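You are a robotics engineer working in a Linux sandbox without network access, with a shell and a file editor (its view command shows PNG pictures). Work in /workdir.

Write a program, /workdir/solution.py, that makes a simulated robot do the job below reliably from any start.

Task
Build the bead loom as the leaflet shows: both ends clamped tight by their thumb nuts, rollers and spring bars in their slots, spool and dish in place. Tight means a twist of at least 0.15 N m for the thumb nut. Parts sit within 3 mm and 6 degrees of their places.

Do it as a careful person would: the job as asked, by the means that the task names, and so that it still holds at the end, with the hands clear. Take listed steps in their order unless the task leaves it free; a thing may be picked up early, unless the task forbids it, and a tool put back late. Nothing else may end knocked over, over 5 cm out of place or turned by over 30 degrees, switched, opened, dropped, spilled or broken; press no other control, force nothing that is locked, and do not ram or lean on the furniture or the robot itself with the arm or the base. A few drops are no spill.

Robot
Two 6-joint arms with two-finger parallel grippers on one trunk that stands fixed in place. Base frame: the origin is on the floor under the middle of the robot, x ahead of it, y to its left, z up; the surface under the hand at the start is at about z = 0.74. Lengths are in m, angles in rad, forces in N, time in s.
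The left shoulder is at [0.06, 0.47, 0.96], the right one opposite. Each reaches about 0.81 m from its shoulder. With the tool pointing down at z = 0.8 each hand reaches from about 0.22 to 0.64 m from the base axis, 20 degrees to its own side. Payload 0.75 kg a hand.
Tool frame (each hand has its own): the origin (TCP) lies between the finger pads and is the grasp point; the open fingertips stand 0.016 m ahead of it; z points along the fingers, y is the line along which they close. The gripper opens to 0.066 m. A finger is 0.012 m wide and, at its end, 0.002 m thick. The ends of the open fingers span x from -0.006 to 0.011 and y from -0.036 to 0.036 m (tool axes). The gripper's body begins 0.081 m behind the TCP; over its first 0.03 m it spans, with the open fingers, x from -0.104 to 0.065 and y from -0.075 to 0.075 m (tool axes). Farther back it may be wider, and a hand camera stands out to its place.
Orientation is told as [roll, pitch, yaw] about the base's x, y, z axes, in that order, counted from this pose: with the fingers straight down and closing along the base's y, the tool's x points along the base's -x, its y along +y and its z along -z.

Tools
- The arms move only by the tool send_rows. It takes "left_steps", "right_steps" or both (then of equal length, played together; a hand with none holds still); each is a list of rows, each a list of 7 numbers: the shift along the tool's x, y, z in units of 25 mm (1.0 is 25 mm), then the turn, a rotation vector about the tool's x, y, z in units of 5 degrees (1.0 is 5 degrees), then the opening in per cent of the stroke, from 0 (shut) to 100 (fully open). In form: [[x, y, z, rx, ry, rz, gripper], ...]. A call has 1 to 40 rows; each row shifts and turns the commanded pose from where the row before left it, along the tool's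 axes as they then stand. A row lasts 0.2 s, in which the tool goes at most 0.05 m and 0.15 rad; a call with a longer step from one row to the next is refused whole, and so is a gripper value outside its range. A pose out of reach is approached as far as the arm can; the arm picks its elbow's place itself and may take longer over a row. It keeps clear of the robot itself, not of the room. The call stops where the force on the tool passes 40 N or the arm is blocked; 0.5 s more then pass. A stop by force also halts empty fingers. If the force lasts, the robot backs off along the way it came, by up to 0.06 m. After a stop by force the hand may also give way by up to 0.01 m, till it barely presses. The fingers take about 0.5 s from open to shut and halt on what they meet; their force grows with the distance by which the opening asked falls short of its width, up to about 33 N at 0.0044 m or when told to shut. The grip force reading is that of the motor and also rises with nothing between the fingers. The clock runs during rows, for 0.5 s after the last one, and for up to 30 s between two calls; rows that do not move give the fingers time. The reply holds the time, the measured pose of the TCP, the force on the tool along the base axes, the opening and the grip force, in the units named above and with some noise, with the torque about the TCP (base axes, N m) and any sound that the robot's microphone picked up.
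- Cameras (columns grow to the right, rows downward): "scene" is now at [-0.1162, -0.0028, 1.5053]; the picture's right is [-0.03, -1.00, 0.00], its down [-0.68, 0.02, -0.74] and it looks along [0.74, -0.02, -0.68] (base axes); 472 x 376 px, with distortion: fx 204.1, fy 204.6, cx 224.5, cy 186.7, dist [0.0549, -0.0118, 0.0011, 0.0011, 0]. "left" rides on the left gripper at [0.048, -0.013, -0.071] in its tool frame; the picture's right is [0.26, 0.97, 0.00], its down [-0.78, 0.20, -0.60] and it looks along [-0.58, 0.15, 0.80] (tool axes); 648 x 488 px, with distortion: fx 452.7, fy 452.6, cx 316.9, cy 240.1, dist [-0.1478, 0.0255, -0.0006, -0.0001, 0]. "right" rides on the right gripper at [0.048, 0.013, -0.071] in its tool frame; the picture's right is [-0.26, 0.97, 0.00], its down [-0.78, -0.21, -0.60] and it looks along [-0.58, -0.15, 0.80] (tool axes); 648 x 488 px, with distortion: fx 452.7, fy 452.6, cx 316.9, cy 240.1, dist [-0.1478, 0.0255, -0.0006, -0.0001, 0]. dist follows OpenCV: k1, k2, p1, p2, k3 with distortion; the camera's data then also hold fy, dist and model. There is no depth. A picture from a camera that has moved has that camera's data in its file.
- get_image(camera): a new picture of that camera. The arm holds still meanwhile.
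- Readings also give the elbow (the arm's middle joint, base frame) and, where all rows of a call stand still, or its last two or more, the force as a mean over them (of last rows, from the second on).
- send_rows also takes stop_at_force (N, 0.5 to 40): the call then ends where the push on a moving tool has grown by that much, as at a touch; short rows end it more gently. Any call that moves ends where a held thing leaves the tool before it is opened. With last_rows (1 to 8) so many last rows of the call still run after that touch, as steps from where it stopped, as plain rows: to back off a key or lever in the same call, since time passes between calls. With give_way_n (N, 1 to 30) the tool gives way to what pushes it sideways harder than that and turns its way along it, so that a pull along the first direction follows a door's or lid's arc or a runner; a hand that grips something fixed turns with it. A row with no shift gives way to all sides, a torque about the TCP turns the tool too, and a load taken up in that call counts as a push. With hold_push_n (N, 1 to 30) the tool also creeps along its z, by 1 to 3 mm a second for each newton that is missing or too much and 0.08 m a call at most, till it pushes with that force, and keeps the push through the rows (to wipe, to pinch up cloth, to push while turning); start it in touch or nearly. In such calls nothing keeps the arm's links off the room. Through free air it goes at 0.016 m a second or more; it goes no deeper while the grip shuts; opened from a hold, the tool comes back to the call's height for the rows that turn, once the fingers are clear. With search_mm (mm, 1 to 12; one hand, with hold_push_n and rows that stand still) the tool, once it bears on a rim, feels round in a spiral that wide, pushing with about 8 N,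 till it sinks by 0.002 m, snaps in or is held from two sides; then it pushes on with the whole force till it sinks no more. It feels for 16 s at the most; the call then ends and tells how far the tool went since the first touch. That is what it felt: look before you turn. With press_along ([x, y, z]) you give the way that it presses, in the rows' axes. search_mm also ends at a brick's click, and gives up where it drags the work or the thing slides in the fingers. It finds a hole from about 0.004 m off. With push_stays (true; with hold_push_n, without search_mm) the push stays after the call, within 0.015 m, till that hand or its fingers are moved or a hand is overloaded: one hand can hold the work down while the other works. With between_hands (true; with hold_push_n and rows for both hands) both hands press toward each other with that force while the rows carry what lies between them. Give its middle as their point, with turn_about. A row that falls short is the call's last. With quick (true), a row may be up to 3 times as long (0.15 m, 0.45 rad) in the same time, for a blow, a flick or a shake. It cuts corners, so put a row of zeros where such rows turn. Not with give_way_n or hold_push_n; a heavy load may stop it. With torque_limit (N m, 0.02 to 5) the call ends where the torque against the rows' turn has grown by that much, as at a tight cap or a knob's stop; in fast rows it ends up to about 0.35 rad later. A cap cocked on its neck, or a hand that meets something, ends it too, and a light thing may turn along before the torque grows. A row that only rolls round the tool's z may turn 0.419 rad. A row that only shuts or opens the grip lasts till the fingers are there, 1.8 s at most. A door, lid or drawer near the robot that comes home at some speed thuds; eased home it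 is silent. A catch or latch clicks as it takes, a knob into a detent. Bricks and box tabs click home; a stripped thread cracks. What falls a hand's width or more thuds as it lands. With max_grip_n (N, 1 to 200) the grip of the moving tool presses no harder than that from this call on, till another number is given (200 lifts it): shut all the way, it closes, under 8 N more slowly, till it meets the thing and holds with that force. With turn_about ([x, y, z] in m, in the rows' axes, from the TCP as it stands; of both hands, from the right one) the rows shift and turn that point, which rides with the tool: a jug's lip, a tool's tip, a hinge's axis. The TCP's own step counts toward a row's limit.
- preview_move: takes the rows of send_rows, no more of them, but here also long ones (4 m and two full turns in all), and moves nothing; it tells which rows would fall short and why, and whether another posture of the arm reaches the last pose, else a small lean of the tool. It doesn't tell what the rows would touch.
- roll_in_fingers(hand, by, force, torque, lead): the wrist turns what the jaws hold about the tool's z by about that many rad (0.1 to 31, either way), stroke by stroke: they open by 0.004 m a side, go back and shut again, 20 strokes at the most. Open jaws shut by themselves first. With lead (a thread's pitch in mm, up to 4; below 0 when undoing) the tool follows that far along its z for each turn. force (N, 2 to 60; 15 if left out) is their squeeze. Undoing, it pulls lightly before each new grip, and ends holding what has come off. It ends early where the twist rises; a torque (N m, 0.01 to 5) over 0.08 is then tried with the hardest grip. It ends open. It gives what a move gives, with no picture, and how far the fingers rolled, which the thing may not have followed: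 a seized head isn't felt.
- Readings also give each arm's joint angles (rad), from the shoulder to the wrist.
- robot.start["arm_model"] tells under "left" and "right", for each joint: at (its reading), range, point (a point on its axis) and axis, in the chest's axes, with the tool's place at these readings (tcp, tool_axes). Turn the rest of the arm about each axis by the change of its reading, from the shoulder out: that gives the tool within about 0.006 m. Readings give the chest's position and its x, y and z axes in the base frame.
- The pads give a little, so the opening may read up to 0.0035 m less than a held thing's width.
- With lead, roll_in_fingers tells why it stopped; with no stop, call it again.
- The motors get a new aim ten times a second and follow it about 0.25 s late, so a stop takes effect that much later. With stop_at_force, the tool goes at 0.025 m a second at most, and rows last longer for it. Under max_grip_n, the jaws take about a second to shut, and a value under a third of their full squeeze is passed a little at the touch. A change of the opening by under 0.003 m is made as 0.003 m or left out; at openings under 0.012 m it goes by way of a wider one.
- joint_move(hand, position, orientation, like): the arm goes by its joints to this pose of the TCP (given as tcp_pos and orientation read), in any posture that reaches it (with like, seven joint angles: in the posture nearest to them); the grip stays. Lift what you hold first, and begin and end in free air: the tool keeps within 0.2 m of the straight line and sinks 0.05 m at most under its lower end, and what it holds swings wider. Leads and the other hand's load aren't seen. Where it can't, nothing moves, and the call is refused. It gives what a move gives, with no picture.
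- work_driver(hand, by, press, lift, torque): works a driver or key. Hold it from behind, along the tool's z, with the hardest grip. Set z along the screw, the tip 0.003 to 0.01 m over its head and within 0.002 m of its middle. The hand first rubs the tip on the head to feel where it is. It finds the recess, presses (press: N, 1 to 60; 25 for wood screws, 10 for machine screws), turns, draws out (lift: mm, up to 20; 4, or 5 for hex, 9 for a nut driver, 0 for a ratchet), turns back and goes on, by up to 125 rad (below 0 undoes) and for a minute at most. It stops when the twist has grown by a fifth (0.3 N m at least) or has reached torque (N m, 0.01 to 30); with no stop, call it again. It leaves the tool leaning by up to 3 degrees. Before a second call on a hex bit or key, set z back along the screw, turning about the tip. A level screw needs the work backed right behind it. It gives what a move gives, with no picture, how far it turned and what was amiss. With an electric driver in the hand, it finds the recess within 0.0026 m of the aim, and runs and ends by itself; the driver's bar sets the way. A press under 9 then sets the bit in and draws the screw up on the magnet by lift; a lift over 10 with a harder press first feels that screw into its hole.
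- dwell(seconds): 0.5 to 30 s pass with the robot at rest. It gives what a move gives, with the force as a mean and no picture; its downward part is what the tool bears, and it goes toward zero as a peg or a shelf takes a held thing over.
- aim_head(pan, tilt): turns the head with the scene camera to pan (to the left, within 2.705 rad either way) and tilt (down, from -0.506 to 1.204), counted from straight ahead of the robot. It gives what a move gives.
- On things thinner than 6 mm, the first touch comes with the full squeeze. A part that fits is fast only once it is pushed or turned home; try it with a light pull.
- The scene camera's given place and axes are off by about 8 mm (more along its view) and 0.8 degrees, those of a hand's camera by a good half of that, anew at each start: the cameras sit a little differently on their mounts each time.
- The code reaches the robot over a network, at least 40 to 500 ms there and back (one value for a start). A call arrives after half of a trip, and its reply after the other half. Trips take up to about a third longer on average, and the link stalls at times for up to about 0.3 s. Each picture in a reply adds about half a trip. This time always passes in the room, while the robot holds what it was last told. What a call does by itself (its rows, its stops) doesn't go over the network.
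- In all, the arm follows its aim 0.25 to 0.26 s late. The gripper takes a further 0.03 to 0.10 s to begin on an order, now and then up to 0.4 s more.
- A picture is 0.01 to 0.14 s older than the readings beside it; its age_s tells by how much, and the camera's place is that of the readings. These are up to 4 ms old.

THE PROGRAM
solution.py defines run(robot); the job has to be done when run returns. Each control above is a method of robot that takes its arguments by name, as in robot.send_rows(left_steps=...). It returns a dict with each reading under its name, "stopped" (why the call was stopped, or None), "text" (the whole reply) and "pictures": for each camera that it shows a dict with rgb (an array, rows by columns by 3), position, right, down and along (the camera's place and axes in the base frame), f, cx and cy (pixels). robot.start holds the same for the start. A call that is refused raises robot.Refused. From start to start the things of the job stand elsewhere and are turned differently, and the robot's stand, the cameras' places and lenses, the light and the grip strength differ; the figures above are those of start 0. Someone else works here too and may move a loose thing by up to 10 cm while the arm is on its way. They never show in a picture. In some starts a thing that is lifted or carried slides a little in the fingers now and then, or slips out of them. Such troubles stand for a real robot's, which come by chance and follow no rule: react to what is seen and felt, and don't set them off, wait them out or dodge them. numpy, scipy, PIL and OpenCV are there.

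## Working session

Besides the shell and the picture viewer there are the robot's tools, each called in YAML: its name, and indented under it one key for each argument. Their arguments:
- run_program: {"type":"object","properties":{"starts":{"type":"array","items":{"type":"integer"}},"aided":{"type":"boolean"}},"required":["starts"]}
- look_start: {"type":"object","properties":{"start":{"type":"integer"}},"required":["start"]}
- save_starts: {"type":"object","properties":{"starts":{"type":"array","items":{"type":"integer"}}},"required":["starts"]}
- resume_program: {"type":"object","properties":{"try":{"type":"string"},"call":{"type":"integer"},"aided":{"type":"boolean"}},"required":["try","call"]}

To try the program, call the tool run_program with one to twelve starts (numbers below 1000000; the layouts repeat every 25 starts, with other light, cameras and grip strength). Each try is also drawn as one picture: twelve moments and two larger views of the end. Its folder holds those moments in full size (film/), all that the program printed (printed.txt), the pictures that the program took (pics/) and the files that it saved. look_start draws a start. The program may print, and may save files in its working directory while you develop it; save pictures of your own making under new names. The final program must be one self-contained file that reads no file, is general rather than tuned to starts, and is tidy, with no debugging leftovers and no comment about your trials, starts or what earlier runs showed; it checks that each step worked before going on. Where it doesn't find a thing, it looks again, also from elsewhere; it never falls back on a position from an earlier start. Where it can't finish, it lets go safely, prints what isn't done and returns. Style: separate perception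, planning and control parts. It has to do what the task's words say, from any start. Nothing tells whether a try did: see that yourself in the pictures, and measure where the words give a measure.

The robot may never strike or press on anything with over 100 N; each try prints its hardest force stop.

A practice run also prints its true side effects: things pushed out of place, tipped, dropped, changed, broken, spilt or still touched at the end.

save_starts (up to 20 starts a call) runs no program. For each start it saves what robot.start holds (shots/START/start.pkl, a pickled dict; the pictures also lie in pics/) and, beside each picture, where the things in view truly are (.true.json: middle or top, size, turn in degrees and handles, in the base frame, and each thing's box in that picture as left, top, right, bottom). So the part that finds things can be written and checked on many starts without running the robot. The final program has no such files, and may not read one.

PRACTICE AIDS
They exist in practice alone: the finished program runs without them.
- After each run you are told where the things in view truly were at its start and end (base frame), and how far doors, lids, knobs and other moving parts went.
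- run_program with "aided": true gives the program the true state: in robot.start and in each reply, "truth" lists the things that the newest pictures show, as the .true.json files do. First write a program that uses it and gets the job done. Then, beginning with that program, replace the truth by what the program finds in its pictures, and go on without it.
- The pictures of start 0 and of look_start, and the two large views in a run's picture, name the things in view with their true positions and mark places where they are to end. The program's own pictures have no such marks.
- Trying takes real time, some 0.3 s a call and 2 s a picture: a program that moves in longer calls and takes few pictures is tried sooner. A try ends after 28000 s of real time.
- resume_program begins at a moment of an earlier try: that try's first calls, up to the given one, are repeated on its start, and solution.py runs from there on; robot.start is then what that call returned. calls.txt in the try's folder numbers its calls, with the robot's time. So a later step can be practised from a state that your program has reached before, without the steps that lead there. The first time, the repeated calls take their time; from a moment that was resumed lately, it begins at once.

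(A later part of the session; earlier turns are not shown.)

```bash
cd /workdir; cat src/4*.py
```

```text
# ---------------------------------------------------------------------------------------------
# Planning: grips, free paths, viewpoints and the next move
# ---------------------------------------------------------------------------------------------

LOWEST = np.array([-2.4, -1.0, 0.38, -2.4, 0.25, -2.85])
HIGHEST = np.array([2.4, 1.405, 2.7, 2.4, 2.12, 2.85])
EASE = np.array([0.3, 0.12, 0.35, 1.2, 0.25, 0.4])
UPRIGHT_REACH = 0.56
SWING = 0.41
PADS = np.array([3.2 * MM, 0, 0])
PLATFORM = (0.18, 0.85)


class Setback(Exception):
    """A step didn't work out."""


def strain(joints):
    """0 for an easy posture, more toward the joints' limits, endless beyond them."""
    room = np.minimum(joints - LOWEST, HIGHEST - joints)
    cost = (np.maximum(0, 1 - room / EASE) ** 2).sum(-1) + 0.1 * joints[..., 3] ** 2 + 0.01 * joints[..., 5] ** 2
    return np.where(room.min(-1) < 0, np.inf, cost)


class Grip:
    """The tool's pose on a part: the pads meet the point, depth behind their tips, leaning about
    the line along which they close. Risk is the cost of a grip so far from the part's hole
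    that it would swivel in the fingers if it missed its pin."""

    def __init__(self, point, depth, lean=0, yaw=0, sideways=3.4, cost=0.0, risk=0.0):
        self.local = (shift(*np.multiply(point, MM)) @ spin(yaw * DEG * Z) @ spin(-lean * DEG * Y)
                      @ pose(TOOL_DOWN) @ shift(-sideways * MM, 0, (depth - 16) * MM))
        self.cost, self.risk = cost + min(1.5, (lean / 45) ** 2) + 0.3 * (lean < 0), risk


LEANS, FROM_BELOW = (-90, -45, -30, -15, 0, 10, 20, 28, 35, 40, 45, 50, 55, 90), (-133, 138)
ROD_GRIPS = [Grip((along, 0, 0), depth, lean, cost=abs(along) / 20 + (5 - depth) / 2) for depth in (5, 2.5)
             for along, lean in ((0, 0), (3, 8), (-3, -8), (6, 15), (-6, -15), (9, 22), (11, 28))]
END_STANCES = list(itertools.product((-15, 0, 12, 24, 35), (0, 180)))
GRIPS = {"end": [Grip((-33, 0, 6.5), 3.5, *stance) for stance in END_STANCES]
         + [Grip((12, 0, 30), 5, *stance, risk=6) for stance in END_STANCES],
         "nut": [Grip((0, 0, 10.5), 3, lean, sideways=3.4 if lean else 2) for lean in LEANS]
         + [Grip((0, 0, 7.5), 2.3, lean, sideways=3.8 - 2.6 * np.sign(lean)) for lean in FROM_BELOW],
         "spool": [Grip((0, 0, 21), 4, lean) for lean in LEANS],
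         "dish": [Grip((0, 0, 15), 3.5, lean) for lean in LEANS] + [Grip((0, 0, 8), 3.5, lean) for lean in FROM_BELOW],
         "roller": ROD_GRIPS, "bar": ROD_GRIPS}
WIDTHS = {"end": 0.0577, "nut": 0.0257, "spool": 0.027, "dish": 0.0498, "roller": 0.016, "bar": 0.0108}

# The poses in which each kind looks the same.
TURNS = [spin(angle * DEG * Z) for angle in range(0, 360, 10)]
ROLLS = [spin(angle * DEG * X) @ spin(yaw * Z) for angle in range(-36, 37, 9) for yaw in (0, np.pi)]
ALIKE = {"end": np.eye(4)[None], "nut": np.array(TURNS), "dish": np.array(TURNS),
         "spool": np.vstack([TURNS, TURNS @ shift(0, 0, 34 * MM) @ UPSIDE_DOWN]),
         "roller": np.array(ROLLS), "bar": np.array(ROLLS)}


def uprightness(kind, frame):
    """1 for a part the right way up, 0 on its side and -1 upside down."""
    return (frame @ ALIKE[kind])[:, 2, 2].max()


def toppled(thing):
    return uprightness(thing.kind, levelled(thing)) < 0.7


def opening_for(kind):
    """How far the fingers are open on their way to and from a part."""
    return min(FULL_OPENING, WIDTHS[kind] + (9 if kind in RODS else 12) * MM)


def hand_bodies(tool, width):
    return [(fingers(width), tool), (HOUSING, tool)]


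def separation(first, first_frame, second, second_frame, enough):
    """A lower bound on the distance between two shapes, exact only where it is under enough."""
    between = inverse(first_frame) @ second_frame
    apart = np.linalg.norm(carry(between, second.middle) - first.middle) - first.radius - second.radius
    if apart > enough:
        return apart
    return min(first.gap(carry(between, second.probes)).min(), second.gap(carry(inverse(between), first.probes)).min())


def clearance(world, bodies, ignored=(), enough=0.025, table=True):
    """How far the bodies, as (shape, pose) pairs, stay from everything else."""
    gaps = [enough]
    for shape, frame in bodies:
        points = carry(frame, shape.hull)
        gaps += [world.clutter.gap(points).min(), (points[:, ::2] - PLATFORM).max(1).min()]
        gaps += [points[:, 2].min() - TABLE] * table
        gaps += [separation(thing.shape, thing.frame, shape, frame, enough)
                 for thing in world.things if thing not in ignored]
    return min(gaps)


def crowding(gap):
    return 1.5 * max(0, 1 - gap / (10 * MM)) ** 2 if gap > MM else np.inf


def cheapest(costs, surcharge, most=40):
    """The least total and its index, where the surcharge is only worked out for promising entries."""
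    best = np.inf, None
    for index in np.argsort(costs)[:most]:
        if costs[index] >= best[0]:
            break
        best = min(best, (costs[index] + surcharge(index), index), key=lambda entry: entry[0])
    return best


def plan_stance(world, arm, thing, frame, local, rise=0.035):
    """The cost of holding a thing at a frame with the tool at local, and the best look-alike frame."""
    frames = frame @ ALIKE[thing.kind]
    tools = frames @ local
    above = arm.calibration.joints(raised(tools, rise))
    costs = strain(arm.calibration.joints(tools)) + 3 * tools[:, 2, 1] ** 2
    costs[(above[:, 2] < 0.2) | (tools[:, 2, 2] > -0.45)] = np.inf

    def surcharge(index):
        bodies = hand_bodies(tools[index], opening_for(thing.kind))
        if separation(thing.shape, frames[index], *bodies[1], MM) < MM:
            return np.inf
        return crowding(clearance(world, bodies, [thing], table=not arm.held))

    cost, index = cheapest(costs, surcharge)
    return cost, None if index is None else frames[index]


class Move:
    """One arm takes a thing with a grip and puts it on a seat."""

    def __init__(self, cost=np.inf, arm=None, thing=None, grip=None, seat=None):
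        self.cost, self.arm, self.thing, self.grip, self.seat = cost, arm, thing, grip, seat


def best_of(moves):
    return min(moves, key=lambda move: move.cost, default=Move())


def grips_at(world, arm, thing, frame):
    """The cost of each grip with which the arm can hold a thing at a frame."""
    costs = {grip: plan_stance(world, arm, thing, frame, grip.local)[0] for grip in GRIPS[thing.kind]}
    return {grip: cost for grip, cost in costs.items() if cost < np.inf}


def link(arm, thing, seat, takes, puts):
    reach = max(0, np.linalg.norm(seat.frame[:2, 3] - arm.kinematics.shoulder[:2]) - 0.35)
    return best_of(Move(takes[grip] + puts[grip] + grip.cost + grip.risk * bool(seat.host) + reach, arm, thing, grip, seat)
                   for grip in takes if grip in puts)


def table_spots(world, thing, first, second, spacing=0.02, sideways=False, count=10):
    """Free places on the table within the reach of two arms, the likeliest first. On them the
    thing stands upright, or if sideways also lies on its side."""
    lies = [lie for lie in LIES[thing.kind] if uprightness(thing.kind, lie) > 0.7 - sideways]
    places = np.mgrid[0.22:0.68:0.015, -0.42:0.42:0.015].reshape(2, -1).T
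    spans = [np.linalg.norm(places - arm.kinematics.shoulder[:2], axis=1) for arm in (first, second)]
    costs = 12 * np.maximum(0, spans[0] - 0.55) + 40 * np.maximum(0, spans[1] - 0.55)
    costs += np.linalg.norm(places - world.board.frame[:2, 3], axis=1)
    points = np.c_[places, np.full(len(places), TABLE + 5 * MM)]
    rooms = [other.shape.gap(carry(inverse(other.frame), points)) for other in world.things if other is not thing]
    room = np.min(rooms + [world.clutter.gap(points), places[:, 0] - PLATFORM[0]], 0) - WIDTHS[thing.kind] / 2
    costs += np.where(room < 0.012, np.inf, 25 * np.maximum(0, 0.045 - room))
    for _ in range(count):
        place = places[costs.argmin()]
        if costs.min() == np.inf:
            break
        costs[np.linalg.norm(places - place, axis=1) < spacing] = np.inf
        for lie in lies:
            frame = shift(*place, TABLE - carry(lie, thing.shape.hull)[:, 2].min()) @ lie
            if clearance(world, [(thing.shape, frame)], [thing], table=False) > 0.012:
                yield Seat(thing.kind, None, frame, 8 * MM)


def plan_spot(world, arm):
    """Where the arm best puts down what it holds."""
    spots = list(table_spots(world, arm.held, arm, arm, sideways=True))
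    if not spots:
        raise Setback(f"no free place for the {arm.held.kind}")
    return min(spots, key=lambda spot: plan_stance(world, arm, arm.held, spot.frame, inverse(arm.hold))[0] + 9 * toppled(spot))


def plan_move(world, arms, things, seats):
    """The best way to get one of the things toward one of the seats: straight there, or else to
    a spot on the table where it can be taken anew."""
    takes = {(arm, thing): grips_at(world, arm, thing, levelled(thing)) for arm in arms for thing in things}
    puts = {(arm, seat): grips_at(world, arm, things[0], seat.frame) for arm in arms for seat in seats}
    best = best_of(link(arm, thing, seat, takes[arm, thing], puts[arm, seat])
                   for arm in arms for thing in things for seat in seats)
    detour = 2.5
    for (spacing, bearable), (first, thing), second in itertools.product(((0.02, 4), (0.06, 8)), takes, arms):
        if best.cost < bearable or not takes[first, thing] or not any(puts[second, seat] for seat in seats):
            continue
        for spot in table_spots(world, thing, first, second, spacing, toppled(thing)):
            move = link(first, thing, spot, takes[first, thing], grips_at(world, first, thing, spot.frame))
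            if move.cost + detour < best.cost:
                again = grips_at(world, second, thing, spot.frame)
                move.cost += detour + best_of(link(second, thing, seat, again, puts[second, seat]) for seat in seats).cost
                move.cost += 2 - 80 * clearance(world, [(thing.shape, spot.frame)], [thing], table=False)
                best = best_of([best, move])
    return best


def plan_righting(world, arms, thing):
    """The best way to get a toppled part upright on the table. One that is upside down takes two
    moves, and lies on its side between them."""
    return best_of(plan_move(world, [arm], [thing], list(table_spots(world, thing, arm, arm, 0.06))) for arm in arms)


def plan_tightening(arms, nut):
    """The arm that turns a nut best, and its tool's pose on the nut's seat. The fingers stand
    across the loom, and swing to either side short of the end's posts."""
    options = [(arm, Grip((0, 0, 10.5), 4.5, yaw=yaw, sideways=PADS[0] / MM).local) for arm in arms for yaw in (0, 180)]
    swings = np.array([spin(angle * Z) for angle in (-SWING, SWING)])
    costs = [strain(arm.calibration.joints(nut.seat.frame @ local @ swings)).max() for arm, local in options]
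    return options[np.argmin(costs)] if min(costs) < np.inf else None


def between(start, end, share):
    return nudge(start, share * offset(start, end))


def plan_slide(world, arms, worth):
    """Where to slide the board, held by a mounted end, so that the arm beside the rack reaches all
    its seats from above and the other reaches its middle. Gives the arm that slides, the end, its
    grip and the board's new pose, or None if no slide gains as much as it has to be worth."""
    board, riders = world.board, [world.board] + world.riders(world.board)
    rack = (world.all("rack") + [board])[0].frame[:2, 3]
    near, far = sorted((arm.kinematics.shoulder[:2] for arm in arms), key=lambda place: np.linalg.norm(place - rack))
    steps = np.mgrid[-0.18:0.181:0.015, -0.24:0.241:0.015, -60:61:7.5].reshape(3, -1).T * [1, 1, DEG]
    middles, yaws = board.frame[:2, 3] + steps[:, :2], yaw_of(board.frame) + steps[:, 2]
    seats = middles[:, None] + np.array([-0.125, 0.125])[:, None] * np.c_[np.cos(yaws), np.sin(yaws)][:, None]
    costs = 40 * np.maximum(0, np.linalg.norm(seats - near, axis=2) - UPRIGHT_REACH).sum(1)
    costs += 8 * np.maximum(0, np.linalg.norm(middles - far, axis=1) - 0.66)
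    travel = np.linalg.norm(steps * [1, 1, 0.1], axis=1)
    present = costs[travel.argmin()]
    if present < worth or not world.seated("end"):
        return None
    loom = [(rider.shape, inverse(board.frame) @ rider.frame) for rider in riders]
    least = min(0.02, clearance(world, [(shape, board.frame @ local) for shape, local in loom], riders, table=False))
    takes = {(arm, end, grip): cost + grip.cost for arm in arms for end in world.seated("end")
             for grip, cost in grips_at(world, arm, end, end.frame).items()}

    def stations(index):
        goal = level(*middles[index], board.frame[2, 3], yaws[index])
        return np.array([between(board.frame, goal, share) for share in (1, 0.75, 0.5, 0.25)])

    def grip_costs(frames):
        return {(arm, end, grip): cost + strain(arm.calibration.joints(frames @ end.seat.local @ grip.local)).max()
                for (arm, end, grip), cost in takes.items()}

    def surcharge(index):
        frames, gaps = stations(index), []
        cost = 0.2 * min(grip_costs(frames).values(), default=np.inf)
        for frame in frames[:4 * (cost < np.inf)]:
            gaps.append(clearance(world, [(shape, frame @ local) for shape, local in loom], riders, 0.04, False))
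            if gaps[-1] < least - MM:
                return np.inf
        return cost + 15 * (0.04 - max(gaps[:1], default=0))

    cost, index = cheapest(costs + 2 * travel, surcharge, 2500)
    if cost > present - worth / 2:
        return None
    grips = grip_costs(stations(index))
    return *min(grips, key=grips.get), stations(index)[0]


def plan_path(world, arm, goal):
    """Postures from the arm's own to the goal, over an arch that is just high enough."""
    def gap(joints):
        tool = arm.calibration.tool(joints)
        bodies = hand_bodies(tool, arm.width) + ([(arm.held.shape, tool @ arm.hold)] if arm.held else [])
        return clearance(world, bodies, [arm.held])

    start, best = arm.joints, (-np.inf, None)
    count = int(np.abs(goal - start) @ [30, 30, 20, 10, 10, 5]) + 3
    line = np.linspace(start, goal, count)
    ends = gap(start), gap(goal)
    for lift in (0, 0.04, 0.08, 0.13, 0.2, 0.3, 0.45):
        ceiling = max(start[1], goal[1]) - lift
        arch = line.copy()
        arch[:, 1] = np.minimum(line[:, 1], ceiling) if lift < 0.1 else line[:, 1] - lift
        arch[:, 4] = np.clip(line[:, 4] + (line[:, 1] - arch[:, 1]) * np.cos(line[:, 3]), LOWEST[4], HIGHEST[4])
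        needs = np.minimum(0.022, np.minimum(*(end + 0.01 * np.arange(count)[::way] for end, way in zip(ends, (1, -1)))))
        spare = min(gap(joints) - need for joints, need in zip(arch, needs))
        if spare > best[0] + MM:
            best = spare, [arch, line[-1:]] if lift else [line]
        if spare > -MM:
            break
    return best[1]


# A line of sight, in the camera's axes, that passes clear of the fingers.
SIGHT = unit(np.array([0.03, -0.22, 1.0]))


def aimed(arm, rotation, point, span):
    """The tool's pose with this orientation from which its camera has a point in clear sight."""
    return pose(rotation, point - rotation @ carry(arm.calibration.mount, span * SIGHT))


def plan_view(world, arm, point, span, rotation=None, used=()):
    """A posture from which to look at a point: near a given orientation of the tool, or else
    unlike the postures used before. None if there is none."""
    rotations = [turn(yaw * DEG * Z) @ turn(-lean * DEG * Y) @ turn(roll * DEG * X) @ TOOL_DOWN
                 for yaw in range(0, 360, 20) for lean in (-30, -15, 0, 15, 30) for roll in (-20, 0, 20)]
    if rotation is not None:
        rotations += [rotation @ turn(lean * DEG * Y) for lean in range(-12, 13, 3)]
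    tools = np.array([aimed(arm, each, point, span) for each in rotations])
    joints = arm.calibration.joints(tools)
    costs = strain(joints)
    if rotation is None:
        steepness = -(tools[:, :3, :3] @ arm.calibration.mount[:3, :3] @ SIGHT)[:, 2]
        costs += 4 * (1 - steepness) ** 2 + 0.1 * np.linalg.norm(joints - arm.joints, axis=1)
        costs += sum(2 * np.exp(-np.linalg.norm((joints - each) * [2, 2, 2, 2, 2, 0.7], axis=1) ** 2) for each in used)
    else:
        costs = 0.1 * costs + np.linalg.norm(tools[:, :3, :3] - rotation, axis=(1, 2))
    _, index = cheapest(costs, lambda index: 2 * crowding(clearance(world, hand_bodies(tools[index], FULL_OPENING)) / 2.5))
    return None if index is None else joints[index]


def plan_peek(world, arm, seat, tool):
    """A posture near the tool's pose, and turned alike, from which the seat's host shows well past
    the thing in the hand. None if there is none."""
    view = copy.copy(arm.view)
    view.place(arm.calibration, fingers(arm.width))
    fitter = world.fitter(view, seat.host.kind, seat.host)
    fitter.blockers = [(shape, frame) for shape, frame in fitter.blockers if frame is not arm.held.frame]
    free = view.clear & ~view.silhouette(arm.held.shape, view.tool @ arm.hold, 0)
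    fitter.mask = cv2.erode(free.astype(np.uint8), np.ones((45, 45), np.uint8)) > 0
    steps = np.mgrid[-0.125:0.13:0.025, -0.125:0.13:0.025, 0:0.11:0.05].reshape(3, -1).T
    tools = np.array([shift(*step) @ tool for step in steps])
    joints = arm.calibration.joints(tools)

    def surcharge(index):
        view.camera = tools[index] @ arm.calibration.mount
        bodies = hand_bodies(tools[index], arm.width) + [(arm.held.shape, tools[index] @ arm.hold)]
        if clearance(world, bodies, [arm.held]) < 0.015:
            return np.inf
        return fitter.doubt(seat.host.frame, seat.frame[:3, 3]) / MM

    _, index = cheapest(2.5 * np.linalg.norm(steps, axis=1) + 0.1 * strain(joints), surcharge, len(steps))
    return None if index is None else joints[index]
```

```bash
cd /workdir; cat src/5*.py
```

```text
# ---------------------------------------------------------------------------------------------
# Control: one soft arm with its gripper and camera
# ---------------------------------------------------------------------------------------------

class Arm:
    """Moves by joint angles, aiming ahead of them by the sag and friction that it keeps learning."""

    REVERSAL = np.array([1.5, 4, 4, 1.5, 1.5, 1.5]) * 1e-3

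    def __init__(self, robot, hand):
        self.robot, self.hand, self.kinematics = robot, hand, Kinematics(hand)
        self.side = np.sign(self.kinematics.shoulder[1])
        self.opening, self.held, self.hold = FULL_OPENING, None, None
        self.read(robot.start)
        self.view = View(robot.start["pictures"][hand])
        self.told_mount = inverse(self.kinematics.forward(self.joints)) @ self.view.told
        self.calibration = Calibration(hand, self.told_mount)
        self.tints, self.mounts = [], []
        self.heading, self.driven = np.ones(6), np.zeros(6, bool)
        self.biases = {way: np.zeros(6) for way in (1, -1)}
        self.aim = self.sent = self.joints

    @property
    def tool(self):
        return self.calibration.tool(self.joints)

    def read(self, reply):
        self.reply, self.width = reply, reply[f"{self.hand}_gripper_width"]
        rotation = Rotation.from_euler("xyz", reply[f"{self.hand}_orientation"]).as_matrix() @ TOOL_DOWN
        self.joints = self.kinematics.solve(pose(rotation, reply[f"{self.hand}_tcp_pos"]))
        if self.held:
            self.held.frame = self.tool @ self.hold

    def look(self):
        view = self.view = View(self.robot.get_image(camera=self.hand)["pictures"][self.hand])
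        view.hand, view.joints = self.hand, self.kinematics.solve(view.told @ inverse(self.told_mount))
        if len(self.mounts) < 3 and self.width > FULL_OPENING - MM:
            mount = find_mount(view, self.told_mount)
            if mount is not None:
                self.mounts.append(offset(self.told_mount, mount))
                self.calibration.remount(nudge(self.told_mount, np.median(self.mounts, 0)))
        view.place(self.calibration, fingers(self.width))
        if len(self.tints) < 7:
            self.tints.append(view.table_tint())
        view.tint = np.median(self.tints, 0)
        return view

    def lead(self, joints):
        """How far the aim has to be ahead of the joints for them to get there."""
        reach = Kinematics.UPPER * np.sin(joints[1]) + Kinematics.FORE * np.sin(joints[1] + joints[2])
        sag, friction = np.array([0, -36 * reach, -9, 0, 0, 0]), np.array([2.8, 4.5 + 18 * reach, 6, 2.8, 2.8, 2.8])
        learnt = sum((1 + way * self.heading) / 2 * bias for way, bias in self.biases.items())
        return (sag + self.heading * friction) * 1e-3 + learnt

    def learn(self, goal, gain=0.5):
        error = np.clip(goal - self.joints, -0.015, 0.015)
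        for way, bias in self.biases.items():
            bias[:] = np.clip(bias + gain * error * (self.heading != -way) * self.driven, -0.03, 0.03)

    def row(self, step=np.eye(4)):
        return np.r_[step[:3, 3] / 0.025, turn_vector(step) / (5 * DEG), 100 * self.opening / FULL_OPENING].tolist()

    def rows_to(self, aims, pace, pivot=(0, 0, 0)):
        """Evenly paced rows along these aims, for a pivot that rides with the tool."""
        aims = np.vstack([self.sent, aims])
        poses = [self.kinematics.forward(aim) @ shift(*pivot) for aim in aims]
        steps = np.array([offset(*pair) for pair in zip(poses, poses[1:])])
        lengths = np.max([np.linalg.norm(steps[:, :3], axis=1) / pace, np.linalg.norm(steps[:, 3:], axis=1) / 0.12,
                          np.abs(np.diff(aims, axis=0)).max(1) / 0.14], 0)
        marks, rows, last = np.r_[0, np.cumsum(lengths + 1e-6)], [], poses[0]
        for mark in np.linspace(0, marks[-1], int(marks[-1]) + 2)[1:]:
            following = self.kinematics.forward([np.interp(mark, marks, column) for column in aims.T])
            rows.append(self.row(inverse(last) @ following @ shift(*pivot)))
            last = following @ shift(*pivot)
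        self.sent = aims[-1]
        return rows

    def send(self, rows, **options):
        for first in range(0, len(rows), 40):
            self.read(self.robot.send_rows(**{f"{self.hand}_steps": rows[first:first + 40]}, **options))
            if self.reply["stopped"]:
                self.lose_track()
                raise Setback(f"the {self.hand} arm was stopped: {self.reply['stopped']}")

    def follow(self, legs, pace=0.03, gain=0.5):
        """Goes along legs, each a list of postures, with a short rest between them."""
        rows, expected = [], self.joints
        for leg in legs:
            aims, self.driven = [], np.zeros(6, bool)
            for goal in leg:
                step = goal - expected
                driven = np.abs(step) > np.where(np.sign(step) == self.heading, 4e-4, self.REVERSAL)
                self.heading = np.where(driven, np.sign(step), self.heading)
                self.aim = np.where(driven, goal + self.lead(goal), self.aim)
                expected, self.driven = np.where(driven, goal, expected), self.driven | driven
                aims.append(self.aim)
            rows += self.rows_to(aims, pace) + [self.row()]
        self.send(rows[:-1])
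        self.learn(legs[-1][-1], gain)

    def line(self, start, end):
        count = int(np.linalg.norm(offset(start, end) * [1, 1, 1, 0.2, 0.2, 0.2]) / 0.015) + 1
        postures = self.calibration.joints(np.array([between(start, end, share / count) for share in range(1, count + 1)]))
        return np.clip(postures, LOWEST - [0, 0, 0.25, 0.4, 0.15, 0.15], HIGHEST + [0, 0.014, 0.1, 0.4, 0.07, 0.15])

    def go(self, *tools, pace=0.02, gain=0.5):
        """Takes the tool through these poses in straight lines."""
        self.follow([self.line(*pair) for pair in zip((self.tool,) + tools, tools)], pace, gain)

    def settle(self, tool, tolerance, tries=3):
        for _ in range(tries):
            self.go(tool, pace=0.012)
            if np.linalg.norm(offset(self.tool, tool) * [1, 1, 0.5, 0.05, 0.05, 0.05]) < tolerance:
                break

    def grip(self, opening):
        self.opening = opening
        self.send([self.row()], max_grip_n=200)

    def grips(self, kind):
        return -4.5 * MM < self.width - WIDTHS[kind] < 2 * MM

    def ratchet(self, tool, strokes, slowness, opening):
        """Turns what stands between the pads clockwise; gives the twist that the last stroke met.
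        The strokes shake the joints loose, so the aim makes no allowance for their friction."""
        goal = self.calibration.joints(tool @ shift(*PADS) @ spin(SWING * Z) @ shift(*-PADS))
        self.heading, self.driven, self.opening = np.zeros(6), np.arange(6) < 5, opening
        self.aim = goal + self.lead(goal)
        rows = self.rows_to([self.aim], 0.012, PADS)
        for self.opening, angle, count in ((opening, -2 * SWING, 2), (0.0, 2 * SWING, 2 * slowness)) * strokes:
            rows += [self.row()] + [self.row(spin(angle / count * Z))] * count + [self.row()]
        self.send(rows, max_grip_n=28, turn_about=PADS.tolist())
        self.learn(goal, 0.3)
        return self.reply[f"{self.hand}_moment"][2]

    def relax(self):
        """Takes the aim back to where the arm is, so that it presses on nothing."""
        self.heading = np.zeros(6)
        self.aim = self.joints + self.lead(self.joints)
        self.send(self.rows_to([self.aim], 0.012))

    def lose_track(self):
        """After a call that moved the aim by itself, takes it to be near the arm."""
        self.biases = {way: np.zeros(6) for way in (1, -1)}
        self.aim = self.sent = self.joints + self.lead(self.joints)

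    def regain_track(self):
        """In free air, sets the aim outright."""
        self.lose_track()
        tool = self.kinematics.forward(self.aim)
        angles = Rotation.from_matrix(tool[:3, :3] @ TOOL_DOWN).as_euler("xyz")
        self.read(self.robot.joint_move(hand=self.hand, position=tool[:3, 3].tolist(), orientation=angles.tolist(),
                                        like=list(self.reply[f"{self.hand}_joint angles"])))
```

```bash
cd /workdir; cat src/6*.py
```

```text
# ---------------------------------------------------------------------------------------------
# The job: looking round, the skills, and their order
# ---------------------------------------------------------------------------------------------

ORDER = ("end", "nut", "roller", "bar", "spool", "dish")
SURVEY = ((0.44, 0.03), (0.38, 0.25), (0.56, 0.15), (0.58, 0.3), (0.3, 0.15), (0.3, 0.38), (0.62, 0.03))
STUDIES = ((0, 0.36), (0.05, 0.28), (-0.05, 0.28), (0, 0.24), (0, 0.3))
PATIENCE = 10


class Builder:
    def __init__(self, robot):
        self.robot, self.world = robot, World()
        self.arms = [Arm(robot, hand) for hand in HANDS]
        self.sightings, self.searched, self.active, self.oriented = [], [], self.arms[0], False

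    # Getting about

    def park(self, arm):
        tool = level(0.32, 0.38 * arm.side, 1.0, -0.3 * arm.side) @ pose(TOOL_DOWN)
        arm.follow(plan_path(self.world, arm, arm.calibration.joints(tool)))

    def travel(self, arm, joints):
        if joints is None:
            raise Setback("no posture for the next move")
        if self.active is not arm:
            self.park(self.active)
        self.active = arm
        arm.follow(plan_path(self.world, arm, joints))

    def look_at(self, arm, point, span, rotation=None, used=()):
        if not arm.held:
            arm.opening = FULL_OPENING
        self.travel(arm, plan_view(self.world, arm, point, span, rotation, used))
        return arm.look()

    def nearer_arm(self, point):
        arms = [arm for arm in self.arms if not arm.held]
        return min(arms, key=lambda arm: np.linalg.norm(point - arm.kinematics.shoulder) - 0.1 * (arm is self.active))

    # Finding things

    def study(self, arm, thing, along, span):
        """Looks at a thing from a new posture and calibrates the arm on it; True if it is seen."""
        used = [sighting.joints for sighting in self.sightings if sighting.hand == arm.hand]
        view = self.look_at(arm, carry(thing.frame, thing.shape.middle + along * X), span, used=used)
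        doubt = 1 / (1 + len(used))
        fitter = self.world.fitter(view, thing.kind, thing)
        match = fitter.match(resting(levelled(thing), 0.025 * doubt, 0.07 * doubt, 14 * doubt), enough=0.8)
        if match.merit < GOOD[thing.kind] + 0.08:
            return False
        match = fitter.refine(match.frame, Guess(match.frame, 0.05, 0.3), (3, 2, 2))
        self.sightings.append(Sighting(view, match, (thing, thing.moves), TABLE))
        calibrate({each.hand: each.calibration for each in self.arms}, self.sightings)
        frame = arm.calibration.tool(view.joints) @ arm.calibration.mount @ self.sightings[-1].seen
        self.world.move(thing, level(*frame[:2, 3], TABLE, yaw_of(frame)))
        return True

    def scan(self, view):
        for kind in ("board", "rack", "end", "spool", "dish", "nut"):
            if self.world.missing(kind) and not (kind in PARTS and self.world.sought(kind)):
                self.world.discover(view, kind)
        self.world.read_rack(view)

    def look_from(self, arm, point, span, bearing=0):
        """Looks down at a point from the arm's own side, or from so many degrees round it."""
        outward = point - arm.kinematics.shoulder
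        return self.look_at(arm, point, span, turn((np.arctan2(outward[1], outward[0]) + bearing * DEG) * Z) @ TOOL_DOWN)

    def overlook(self, arm, spot):
        return self.look_from(arm, np.r_[spot, TABLE], 0.38)

    def examine(self, view, kind, point):
        """Finds out from several sides whether and how a part lies where a view hints at one."""
        world, shape = self.world, SHAPES[kind]
        frame = world.locate([view], kind, point)
        if frame is not None:
            point = carry(frame, shape.middle)
            arm = self.nearer_arm(point)
            views = [self.look_from(arm, point, 0.16 + 0.7 * shape.radius, bearing) for bearing in (-120, -40, 40, 120)]
            frame = world.locate(views, kind, point)
        if frame is not None:
            world.add(kind, frame, frame[2, 3])

    def get_bearings(self):
        """Finds the board, calibrates both arms on it and maps the table."""
        world = self.world
        for self.active in self.arms[::-1]:
            self.active.regain_track()
            self.park(self.active)
        for arm, (x, y) in itertools.product(self.arms, SURVEY):
            if world.missing("board"):
                world.discover(self.overlook(arm, (x, y * arm.side)), "board", 14)
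        if world.missing("board"):
            raise Setback("the board can't be found")
        for arm in self.arms:
            if sum(self.study(arm, world.board, along, span) for along, span in STUDIES) < 3:
                world.lose(world.board)
                raise Setback("the board isn't where it was")
            views = []
            for x, y in SURVEY[1:4]:
                views.append(self.overlook(arm, (x, y * arm.side)))
                self.scan(views[-1])
            for thing in world.all("end") + world.all("rack"):
                if thing.frame[1, 3] * arm.side > 0:
                    for span in (0.22, 0.19):
                        self.study(arm, thing, 0, span)
            for view in views:
                view.place(arm.calibration, view.gripper)
                self.scan(view)
            world.clutter.learn(views, world.things)
        self.oriented = True

    def search(self, kind):
        """Looks for a missing thing round where it was last known, and then all over the table."""
        world = self.world
        count, last = world.missing(kind), [thing.middle[:2] for thing in sum(world.lost, []) if thing.kind == kind]
        spots = [(spot, span) for span in (0.32, 0.24, 0.28) for spot in last]
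        spots += [((x, y * arm.side), 0.32) for arm in self.arms for x, y in SURVEY]
        for spot, span in spots:
            point = np.r_[spot, TABLE]
            arm = self.nearer_arm(point)
            view = self.look_at(arm, point, span + 0.3 * SHAPES[kind].radius, used=self.searched)
            self.searched.append(arm.joints)
            self.scan(view)
            world.read_seats(view, kind)
            for hint in world.hints(view, kind) if kind in PARTS else ():
                if world.missing(kind) == count:
                    self.examine(view, kind, hint)
            if world.missing(kind) < count:
                return
        raise Setback(f"a {kind} can't be found")

    def refit(self, view, thing):
        """Updates the pose of a thing that should be in view; gives how far it was off."""
        world, before = self.world, thing.frame
        if not world.track(view, thing, 3 * MM, 2 * DEG):
            if not world.track(view, thing, 12 * MM, 15 * DEG, 3):
                while thing.seat and not world.track(view, thing.seat.host, 5 * MM, 3 * DEG):
                    thing = thing.seat.host
                world.lose(thing)
                raise Setback(f"the {thing.kind} isn't where it was")
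            world.track(view, thing, 5 * MM, 2 * DEG)
        return distance(before, thing.frame)

    def confirm(self, arm, thing):
        """Checks that a part sits in its seat, if need be from several sides."""
        world, views = self.world, []
        for span in (0.17, 0.2, 0.15, 0.22, 0.17):
            rotation, used = None if views else arm.tool[:3, :3], [view.joints for view in views]
            views.append(self.look_at(arm, thing.middle, span + 0.7 * thing.shape.radius, rotation, used))
            world.track(views[-1], thing.seat.host)
            if world.fit_seat(views[-1], thing.seat, thing) is not None:
                return
        point = thing.middle + thing.seat.entry / 2 * Z
        world.lose(thing)
        frame = world.locate(views, thing.kind, point)
        if frame is not None:
            world.add(thing.kind, frame, frame[2, 3])
        raise Setback(f"the {thing.kind} isn't in its place")

    # Skills

    def approach(self, arm, thing, tool):
        """Brings the open fingers down round a thing."""
        height = carry(thing.frame, thing.shape.hull)[:, 2].max() - carry(tool, (0, 0, 16 * MM))[2]
        arm.opening = opening_for(thing.kind)
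        self.travel(arm, arm.calibration.joints(tool @ shift(0, 0, -height - 0.025)))
        arm.settle(tool @ shift(0, 0, -height - 0.008), 1.8 * MM)
        arm.go(tool @ shift(0, 0, -5 * MM), pace=0.012)
        arm.settle(tool, 1.6 * MM)

    def take(self, arm, thing, grip):
        """Looks at a thing from close by and closes the fingers on it."""
        def stance():
            frame = plan_stance(self.world, arm, thing, levelled(thing), grip.local)[1]
            if frame is None:
                raise Setback(f"no room to grip the {thing.kind}")
            return frame @ grip.local

        for _ in range(3):
            if self.refit(self.look_at(arm, thing.middle, 0.13 + thing.shape.radius, stance()[:3, :3]), thing) < 0.012:
                break
        tool = stance()
        self.approach(arm, thing, tool)
        arm.grip(0.0)
        if not arm.grips(thing.kind):
            raise Setback(f"the fingers missed the {thing.kind}")
        arm.hold = inverse(grip.local)
        arm.hold[:3, 3] += (inverse(arm.tool) @ tool)[:3, 3] * [1, 0, 1]

    def lift(self, arm, thing):
        arm.held, thing.seat = thing, None
        arm.go(raised(arm.tool, 0.03), pace=0.012)

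    def release(self, arm, thing):
        arm.relax()
        arm.held = None
        arm.grip(opening_for(thing.kind))
        height = carry(thing.frame, thing.shape.hull)[:, 2].max() - carry(arm.tool, (0, 0, 16 * MM))[2]
        arm.go(arm.tool @ shift(0, 0, -height - 0.03), pace=0.015)

    def check_hold(self, arm, view):
        """Measures how the thing sits in the fingers; it may have slid down in them."""
        thing = arm.held
        for sag, slack in ((0, 1), (0, 4), (0.012, 4), (0.024, 4), (0.036, 4)):
            thing.frame = raised(view.tool @ arm.hold, -sag)
            if self.world.track_held(view, thing, slack):
                arm.hold = inverse(view.tool) @ thing.frame
                return
        raise Setback(f"the {thing.kind} isn't seen between the fingers")

    def bring(self, arm, seat):
        """Carries the held thing over a seat; gives a function from its height to the tool's pose."""
        thing = arm.held
        frame = plan_stance(self.world, arm, thing, seat.frame, inverse(arm.hold))[1]
        if frame is None:
            raise Setback(f"no room to put the {thing.kind} down")
        alike = inverse(seat.frame) @ frame

        def stance(height):
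            return raised(levelled(seat) @ alike, height) @ inverse(arm.hold)

        if seat.host:
            self.travel(arm, plan_peek(self.world, arm, seat, stance(seat.entry + 0.04)))
            view = arm.look()
            self.check_hold(arm, view)
            self.refit(view, seat.host)
        self.travel(arm, arm.calibration.joints(stance(seat.entry + 0.03)))
        if not seat.host:
            self.check_hold(arm, arm.look())
        arm.go(stance(seat.entry + 0.012))
        self.check_hold(arm, arm.look())
        return stance

    def insert(self, arm, seat, stance):
        """Lowers the held thing step by step, lifting it and trying a little aside where it sticks.
        True once it is down."""
        def height():
            return arm.tool[2, 3] - stance(0)[2, 3]

        home, lowest = seat.floor + min(4 * MM, (seat.entry - seat.floor) / 2), seat.floor - 3.5 * MM
        arm.settle(stance(seat.entry + 5 * MM), 1.2 * MM, 2)
        misses, aside = 0, np.eye(4)
        for _ in range(30):
            start = height()
            target = max(start - 9 * MM, lowest)
            arm.go(aside @ stance(target), pace=0.005, gain=0)
            arm.learn(arm.calibration.joints(aside @ stance(height())), 0.4)
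            if height() < home and target == lowest:
                return True
            if height() > target + 3 * MM and (height() > seat.entry - 2.5 * MM or height() > start - 2 * MM):
                misses += 1
                if misses > 9:
                    break
                radius = 0.6 * MM * np.sqrt(misses - 1)
                aside = shift(radius * np.cos(2.4 * misses), radius * np.sin(2.4 * misses), 0)
                arm.go(aside @ stance(height() + 4 * MM), pace=0.01)
        arm.go(stance(seat.entry + 0.03), pace=0.01)
        return False

    def place(self, arm, seat):
        thing = arm.held
        if not any(self.insert(arm, seat, self.bring(arm, seat)) for _ in range(3)):
            raise Setback(f"the {thing.kind} doesn't go in")
        self.release(arm, thing)
        self.world.put(thing, seat)

    def carry_out(self, move):
        self.take(move.arm, move.thing, move.grip)
        self.lift(move.arm, move.thing)
        self.place(move.arm, move.seat)
        if move.seat.host:
            self.confirm(move.arm, move.thing)

    def slide_board(self, arm, end, grip, goal):
        """Slides the loom over the table, held by one of its ends."""
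        self.take(arm, end, grip)
        start, hold = arm.tool, inverse(arm.tool) @ self.world.board.frame
        goal = goal @ inverse(hold)
        biases = {way: bias.copy() for way, bias in arm.biases.items()}
        count = int(np.linalg.norm(offset(start, goal) * [1, 1, 1, 0.1, 0.1, 0.1]) / 0.008) + 1
        for step in range(1, count + 4):
            arm.go(between(start, goal, min(1, step / count)), pace=0.008, gain=0.8)
        arm.biases = biases
        frame = arm.tool @ hold
        self.world.move(self.world.board, level(*frame[:2, 3], TABLE, yaw_of(frame)))
        self.release(arm, end)
        self.refit(self.look_at(arm, self.world.board.middle, 0.3), self.world.board)
        self.confirm(arm, end)

    def watch_nut(self, arm, nut, stance):
        """Opens the fingers round a nut and follows the loom as it creeps; gives the nut's height."""
        arm.grip(opening_for("nut"))
        before, height = stance(), self.world.follow_nut(arm.look(), nut)
        if height is None:
            raise Setback("the nut isn't seen between the fingers")
        if distance(before, stance()) > 4 * MM:
            arm.settle(stance(), 1.6 * MM)
        return height

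    def turn_nut(self, arm, nut, stance, strokes, slowness):
        twist = arm.ratchet(stance(), strokes, slowness, WIDTHS["nut"] + 7 * MM)
        if not arm.grips("nut"):
            raise Setback("the fingers slid off the nut")
        if arm.width < WIDTHS["nut"] - 1.7 * MM:
            self.watch_nut(arm, nut, stance)
        return twist

    def spin_down(self, arm, nut, stance):
        """Spins a nut till it is seen low and either resists or has had three turns more."""
        lows = 0
        for _ in range(10):
            lows = lows + 1 if self.watch_nut(arm, nut, stance) < MM else 0
            for _ in range(4):
                if self.turn_nut(arm, nut, stance, 3, 1) > 0.2 and lows:
                    return
            if lows == 2:
                return
        raise Setback("the nut doesn't go down")

    def draw_up(self, arm, nut, stance):
        """Tightens a nut that is down; where the fingers slip early, slow strokes take it farther."""
        for number in range(40):
            slowness = 15 if np.median(nut.twists or 1) < 0.23 else 1
            if number % 2 == 0 or slowness > 1:
                self.watch_nut(arm, nut, stance)
            nut.twists.append(self.turn_nut(arm, nut, stance, 1, slowness))
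            if nut.tight:
                return
        nut.twists = []
        raise Setback("the nut doesn't get tight")

    def tighten(self, nut):
        plan = plan_tightening(self.arms, nut)
        if plan is None:
            raise Setback("no arm reaches the nut from above")
        (arm, local), world = plan, self.world

        def stance():
            return levelled(nut.seat) @ local

        self.refit(self.look_at(arm, nut.middle, 0.17, stance()[:3, :3]), world.board)
        self.approach(arm, nut, stance())
        if not nut.twists:
            self.spin_down(arm, nut, stance)
        self.draw_up(arm, nut, stance)
        arm.grip(opening_for("nut"))
        arm.go(raised(stance(), 0.06))
        arm.regain_track()
        self.refit(self.look_at(arm, world.board.middle, 0.3), world.board)

    # The order of things

    def next_job(self, kind):
        """What to do next for the parts of a kind, or None if they are out of reach."""
        world = self.world
        for nut in world.seated("nut"):
            if not nut.tight:
                return plan_tightening(self.arms, nut) and functools.partial(self.tighten, nut)
        if not world.loose(kind):
            return functools.partial(self.search, kind)
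        upright = [thing for thing in world.loose(kind) if not toppled(thing)]
        if upright:
            move = plan_move(world, self.arms, upright, world.open_seats(kind))
        else:
            move = plan_righting(world, self.arms, world.loose(kind)[0])
        return move.arm and functools.partial(self.carry_out, move)

    def undone(self):
        return [kind for kind in ORDER if sum(kind != "nut" or thing.tight for thing in self.world.seated(kind)) < PARTS[kind]]

    def progress(self):
        return sum(thing.placed + thing.tight for thing in self.world.things)

    def advance(self):
        """Does the next step of the leaflet, or what is needed for it."""
        for kind in ("board", "rack") + ORDER:
            if self.world.sought(kind):
                return self.search(kind)
        kind = self.undone()[0]
        slide = plan_slide(self.world, self.arms, 0.9)
        job = None if slide else self.next_job(kind)
        if job:
            return job()
        slide = slide or plan_slide(self.world, self.arms, 0.05)
        if not slide:
            raise Setback(f"the {kind} or its place is out of reach")
        return self.slide_board(*slide)

    def inspect(self):
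        """Looks the finished loom over, half by half."""
        world = self.world
        for end in world.seated("end"):
            arm = self.nearer_arm(end.middle)
            view = self.look_at(arm, (2 * end.middle + world.board.middle) / 3, 0.25)
            self.refit(view, world.board)
            for thing in world.riders(world.board):
                unclamped = thing.kind not in ("end", "nut") and distance(thing.frame, end.frame) < 0.13
                if unclamped and world.fit_seat(view, thing.seat, thing) is None:
                    self.confirm(arm, thing)

    def recover(self):
        """Gets the working hand free and empty."""
        arm, world = next((arm for arm in self.arms if arm.held), self.active), self.world
        thing = arm.held
        if thing and arm.width < WIDTHS[thing.kind] - 6 * MM:
            world.lose(thing)
            arm.held = thing = None
        if not thing:
            arm.relax()
            arm.grip(max(arm.opening, min(FULL_OPENING, arm.width + 0.01)))
        arm.go(raised(arm.tool, max(0.0, 0.87 - arm.tool[2, 3])), pace=0.015)
        arm.regain_track()
        if thing:
            if world.missing("board"):
                self.search("board")
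            self.place(arm, plan_spot(world, arm))

    def work(self):
        if not self.oriented:
            self.get_bearings()
        while self.undone():
            self.advance()
        self.inspect()

    def let_go(self):
        """Opens a hand that found no place for its load, as low down as it can."""
        for arm in self.arms:
            if arm.held:
                depth = 0.0
                while clearance(self.world, [(arm.held.shape, raised(arm.held.frame, -depth))], [arm.held]) > MM:
                    depth += MM
                arm.go(raised(arm.tool, -depth), pace=0.01)
                self.release(arm, arm.held)

    def attempt(self, *steps):
        """Does these steps; False if one of them fails."""
        try:
            for step in steps:
                step()
        except (Setback, self.robot.Refused) as setback:
            print("setback:", setback)
            return False
        return True


def run(robot):
    builder = Builder(robot)
    done, furthest, failures = builder.attempt(builder.work), 0, 0
    while not done and failures < PATIENCE:
        done = builder.attempt(builder.recover, builder.work)
        failures = 0 if builder.progress() > furthest else failures + 1
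        furthest = max(furthest, builder.progress())
    if not done:
        builder.attempt(builder.recover)
        builder.attempt(builder.let_go)
        print("not done:", ", ".join(builder.undone()) or "the last check")
    for arm in builder.arms:
        builder.attempt(functools.partial(builder.park, arm))
```

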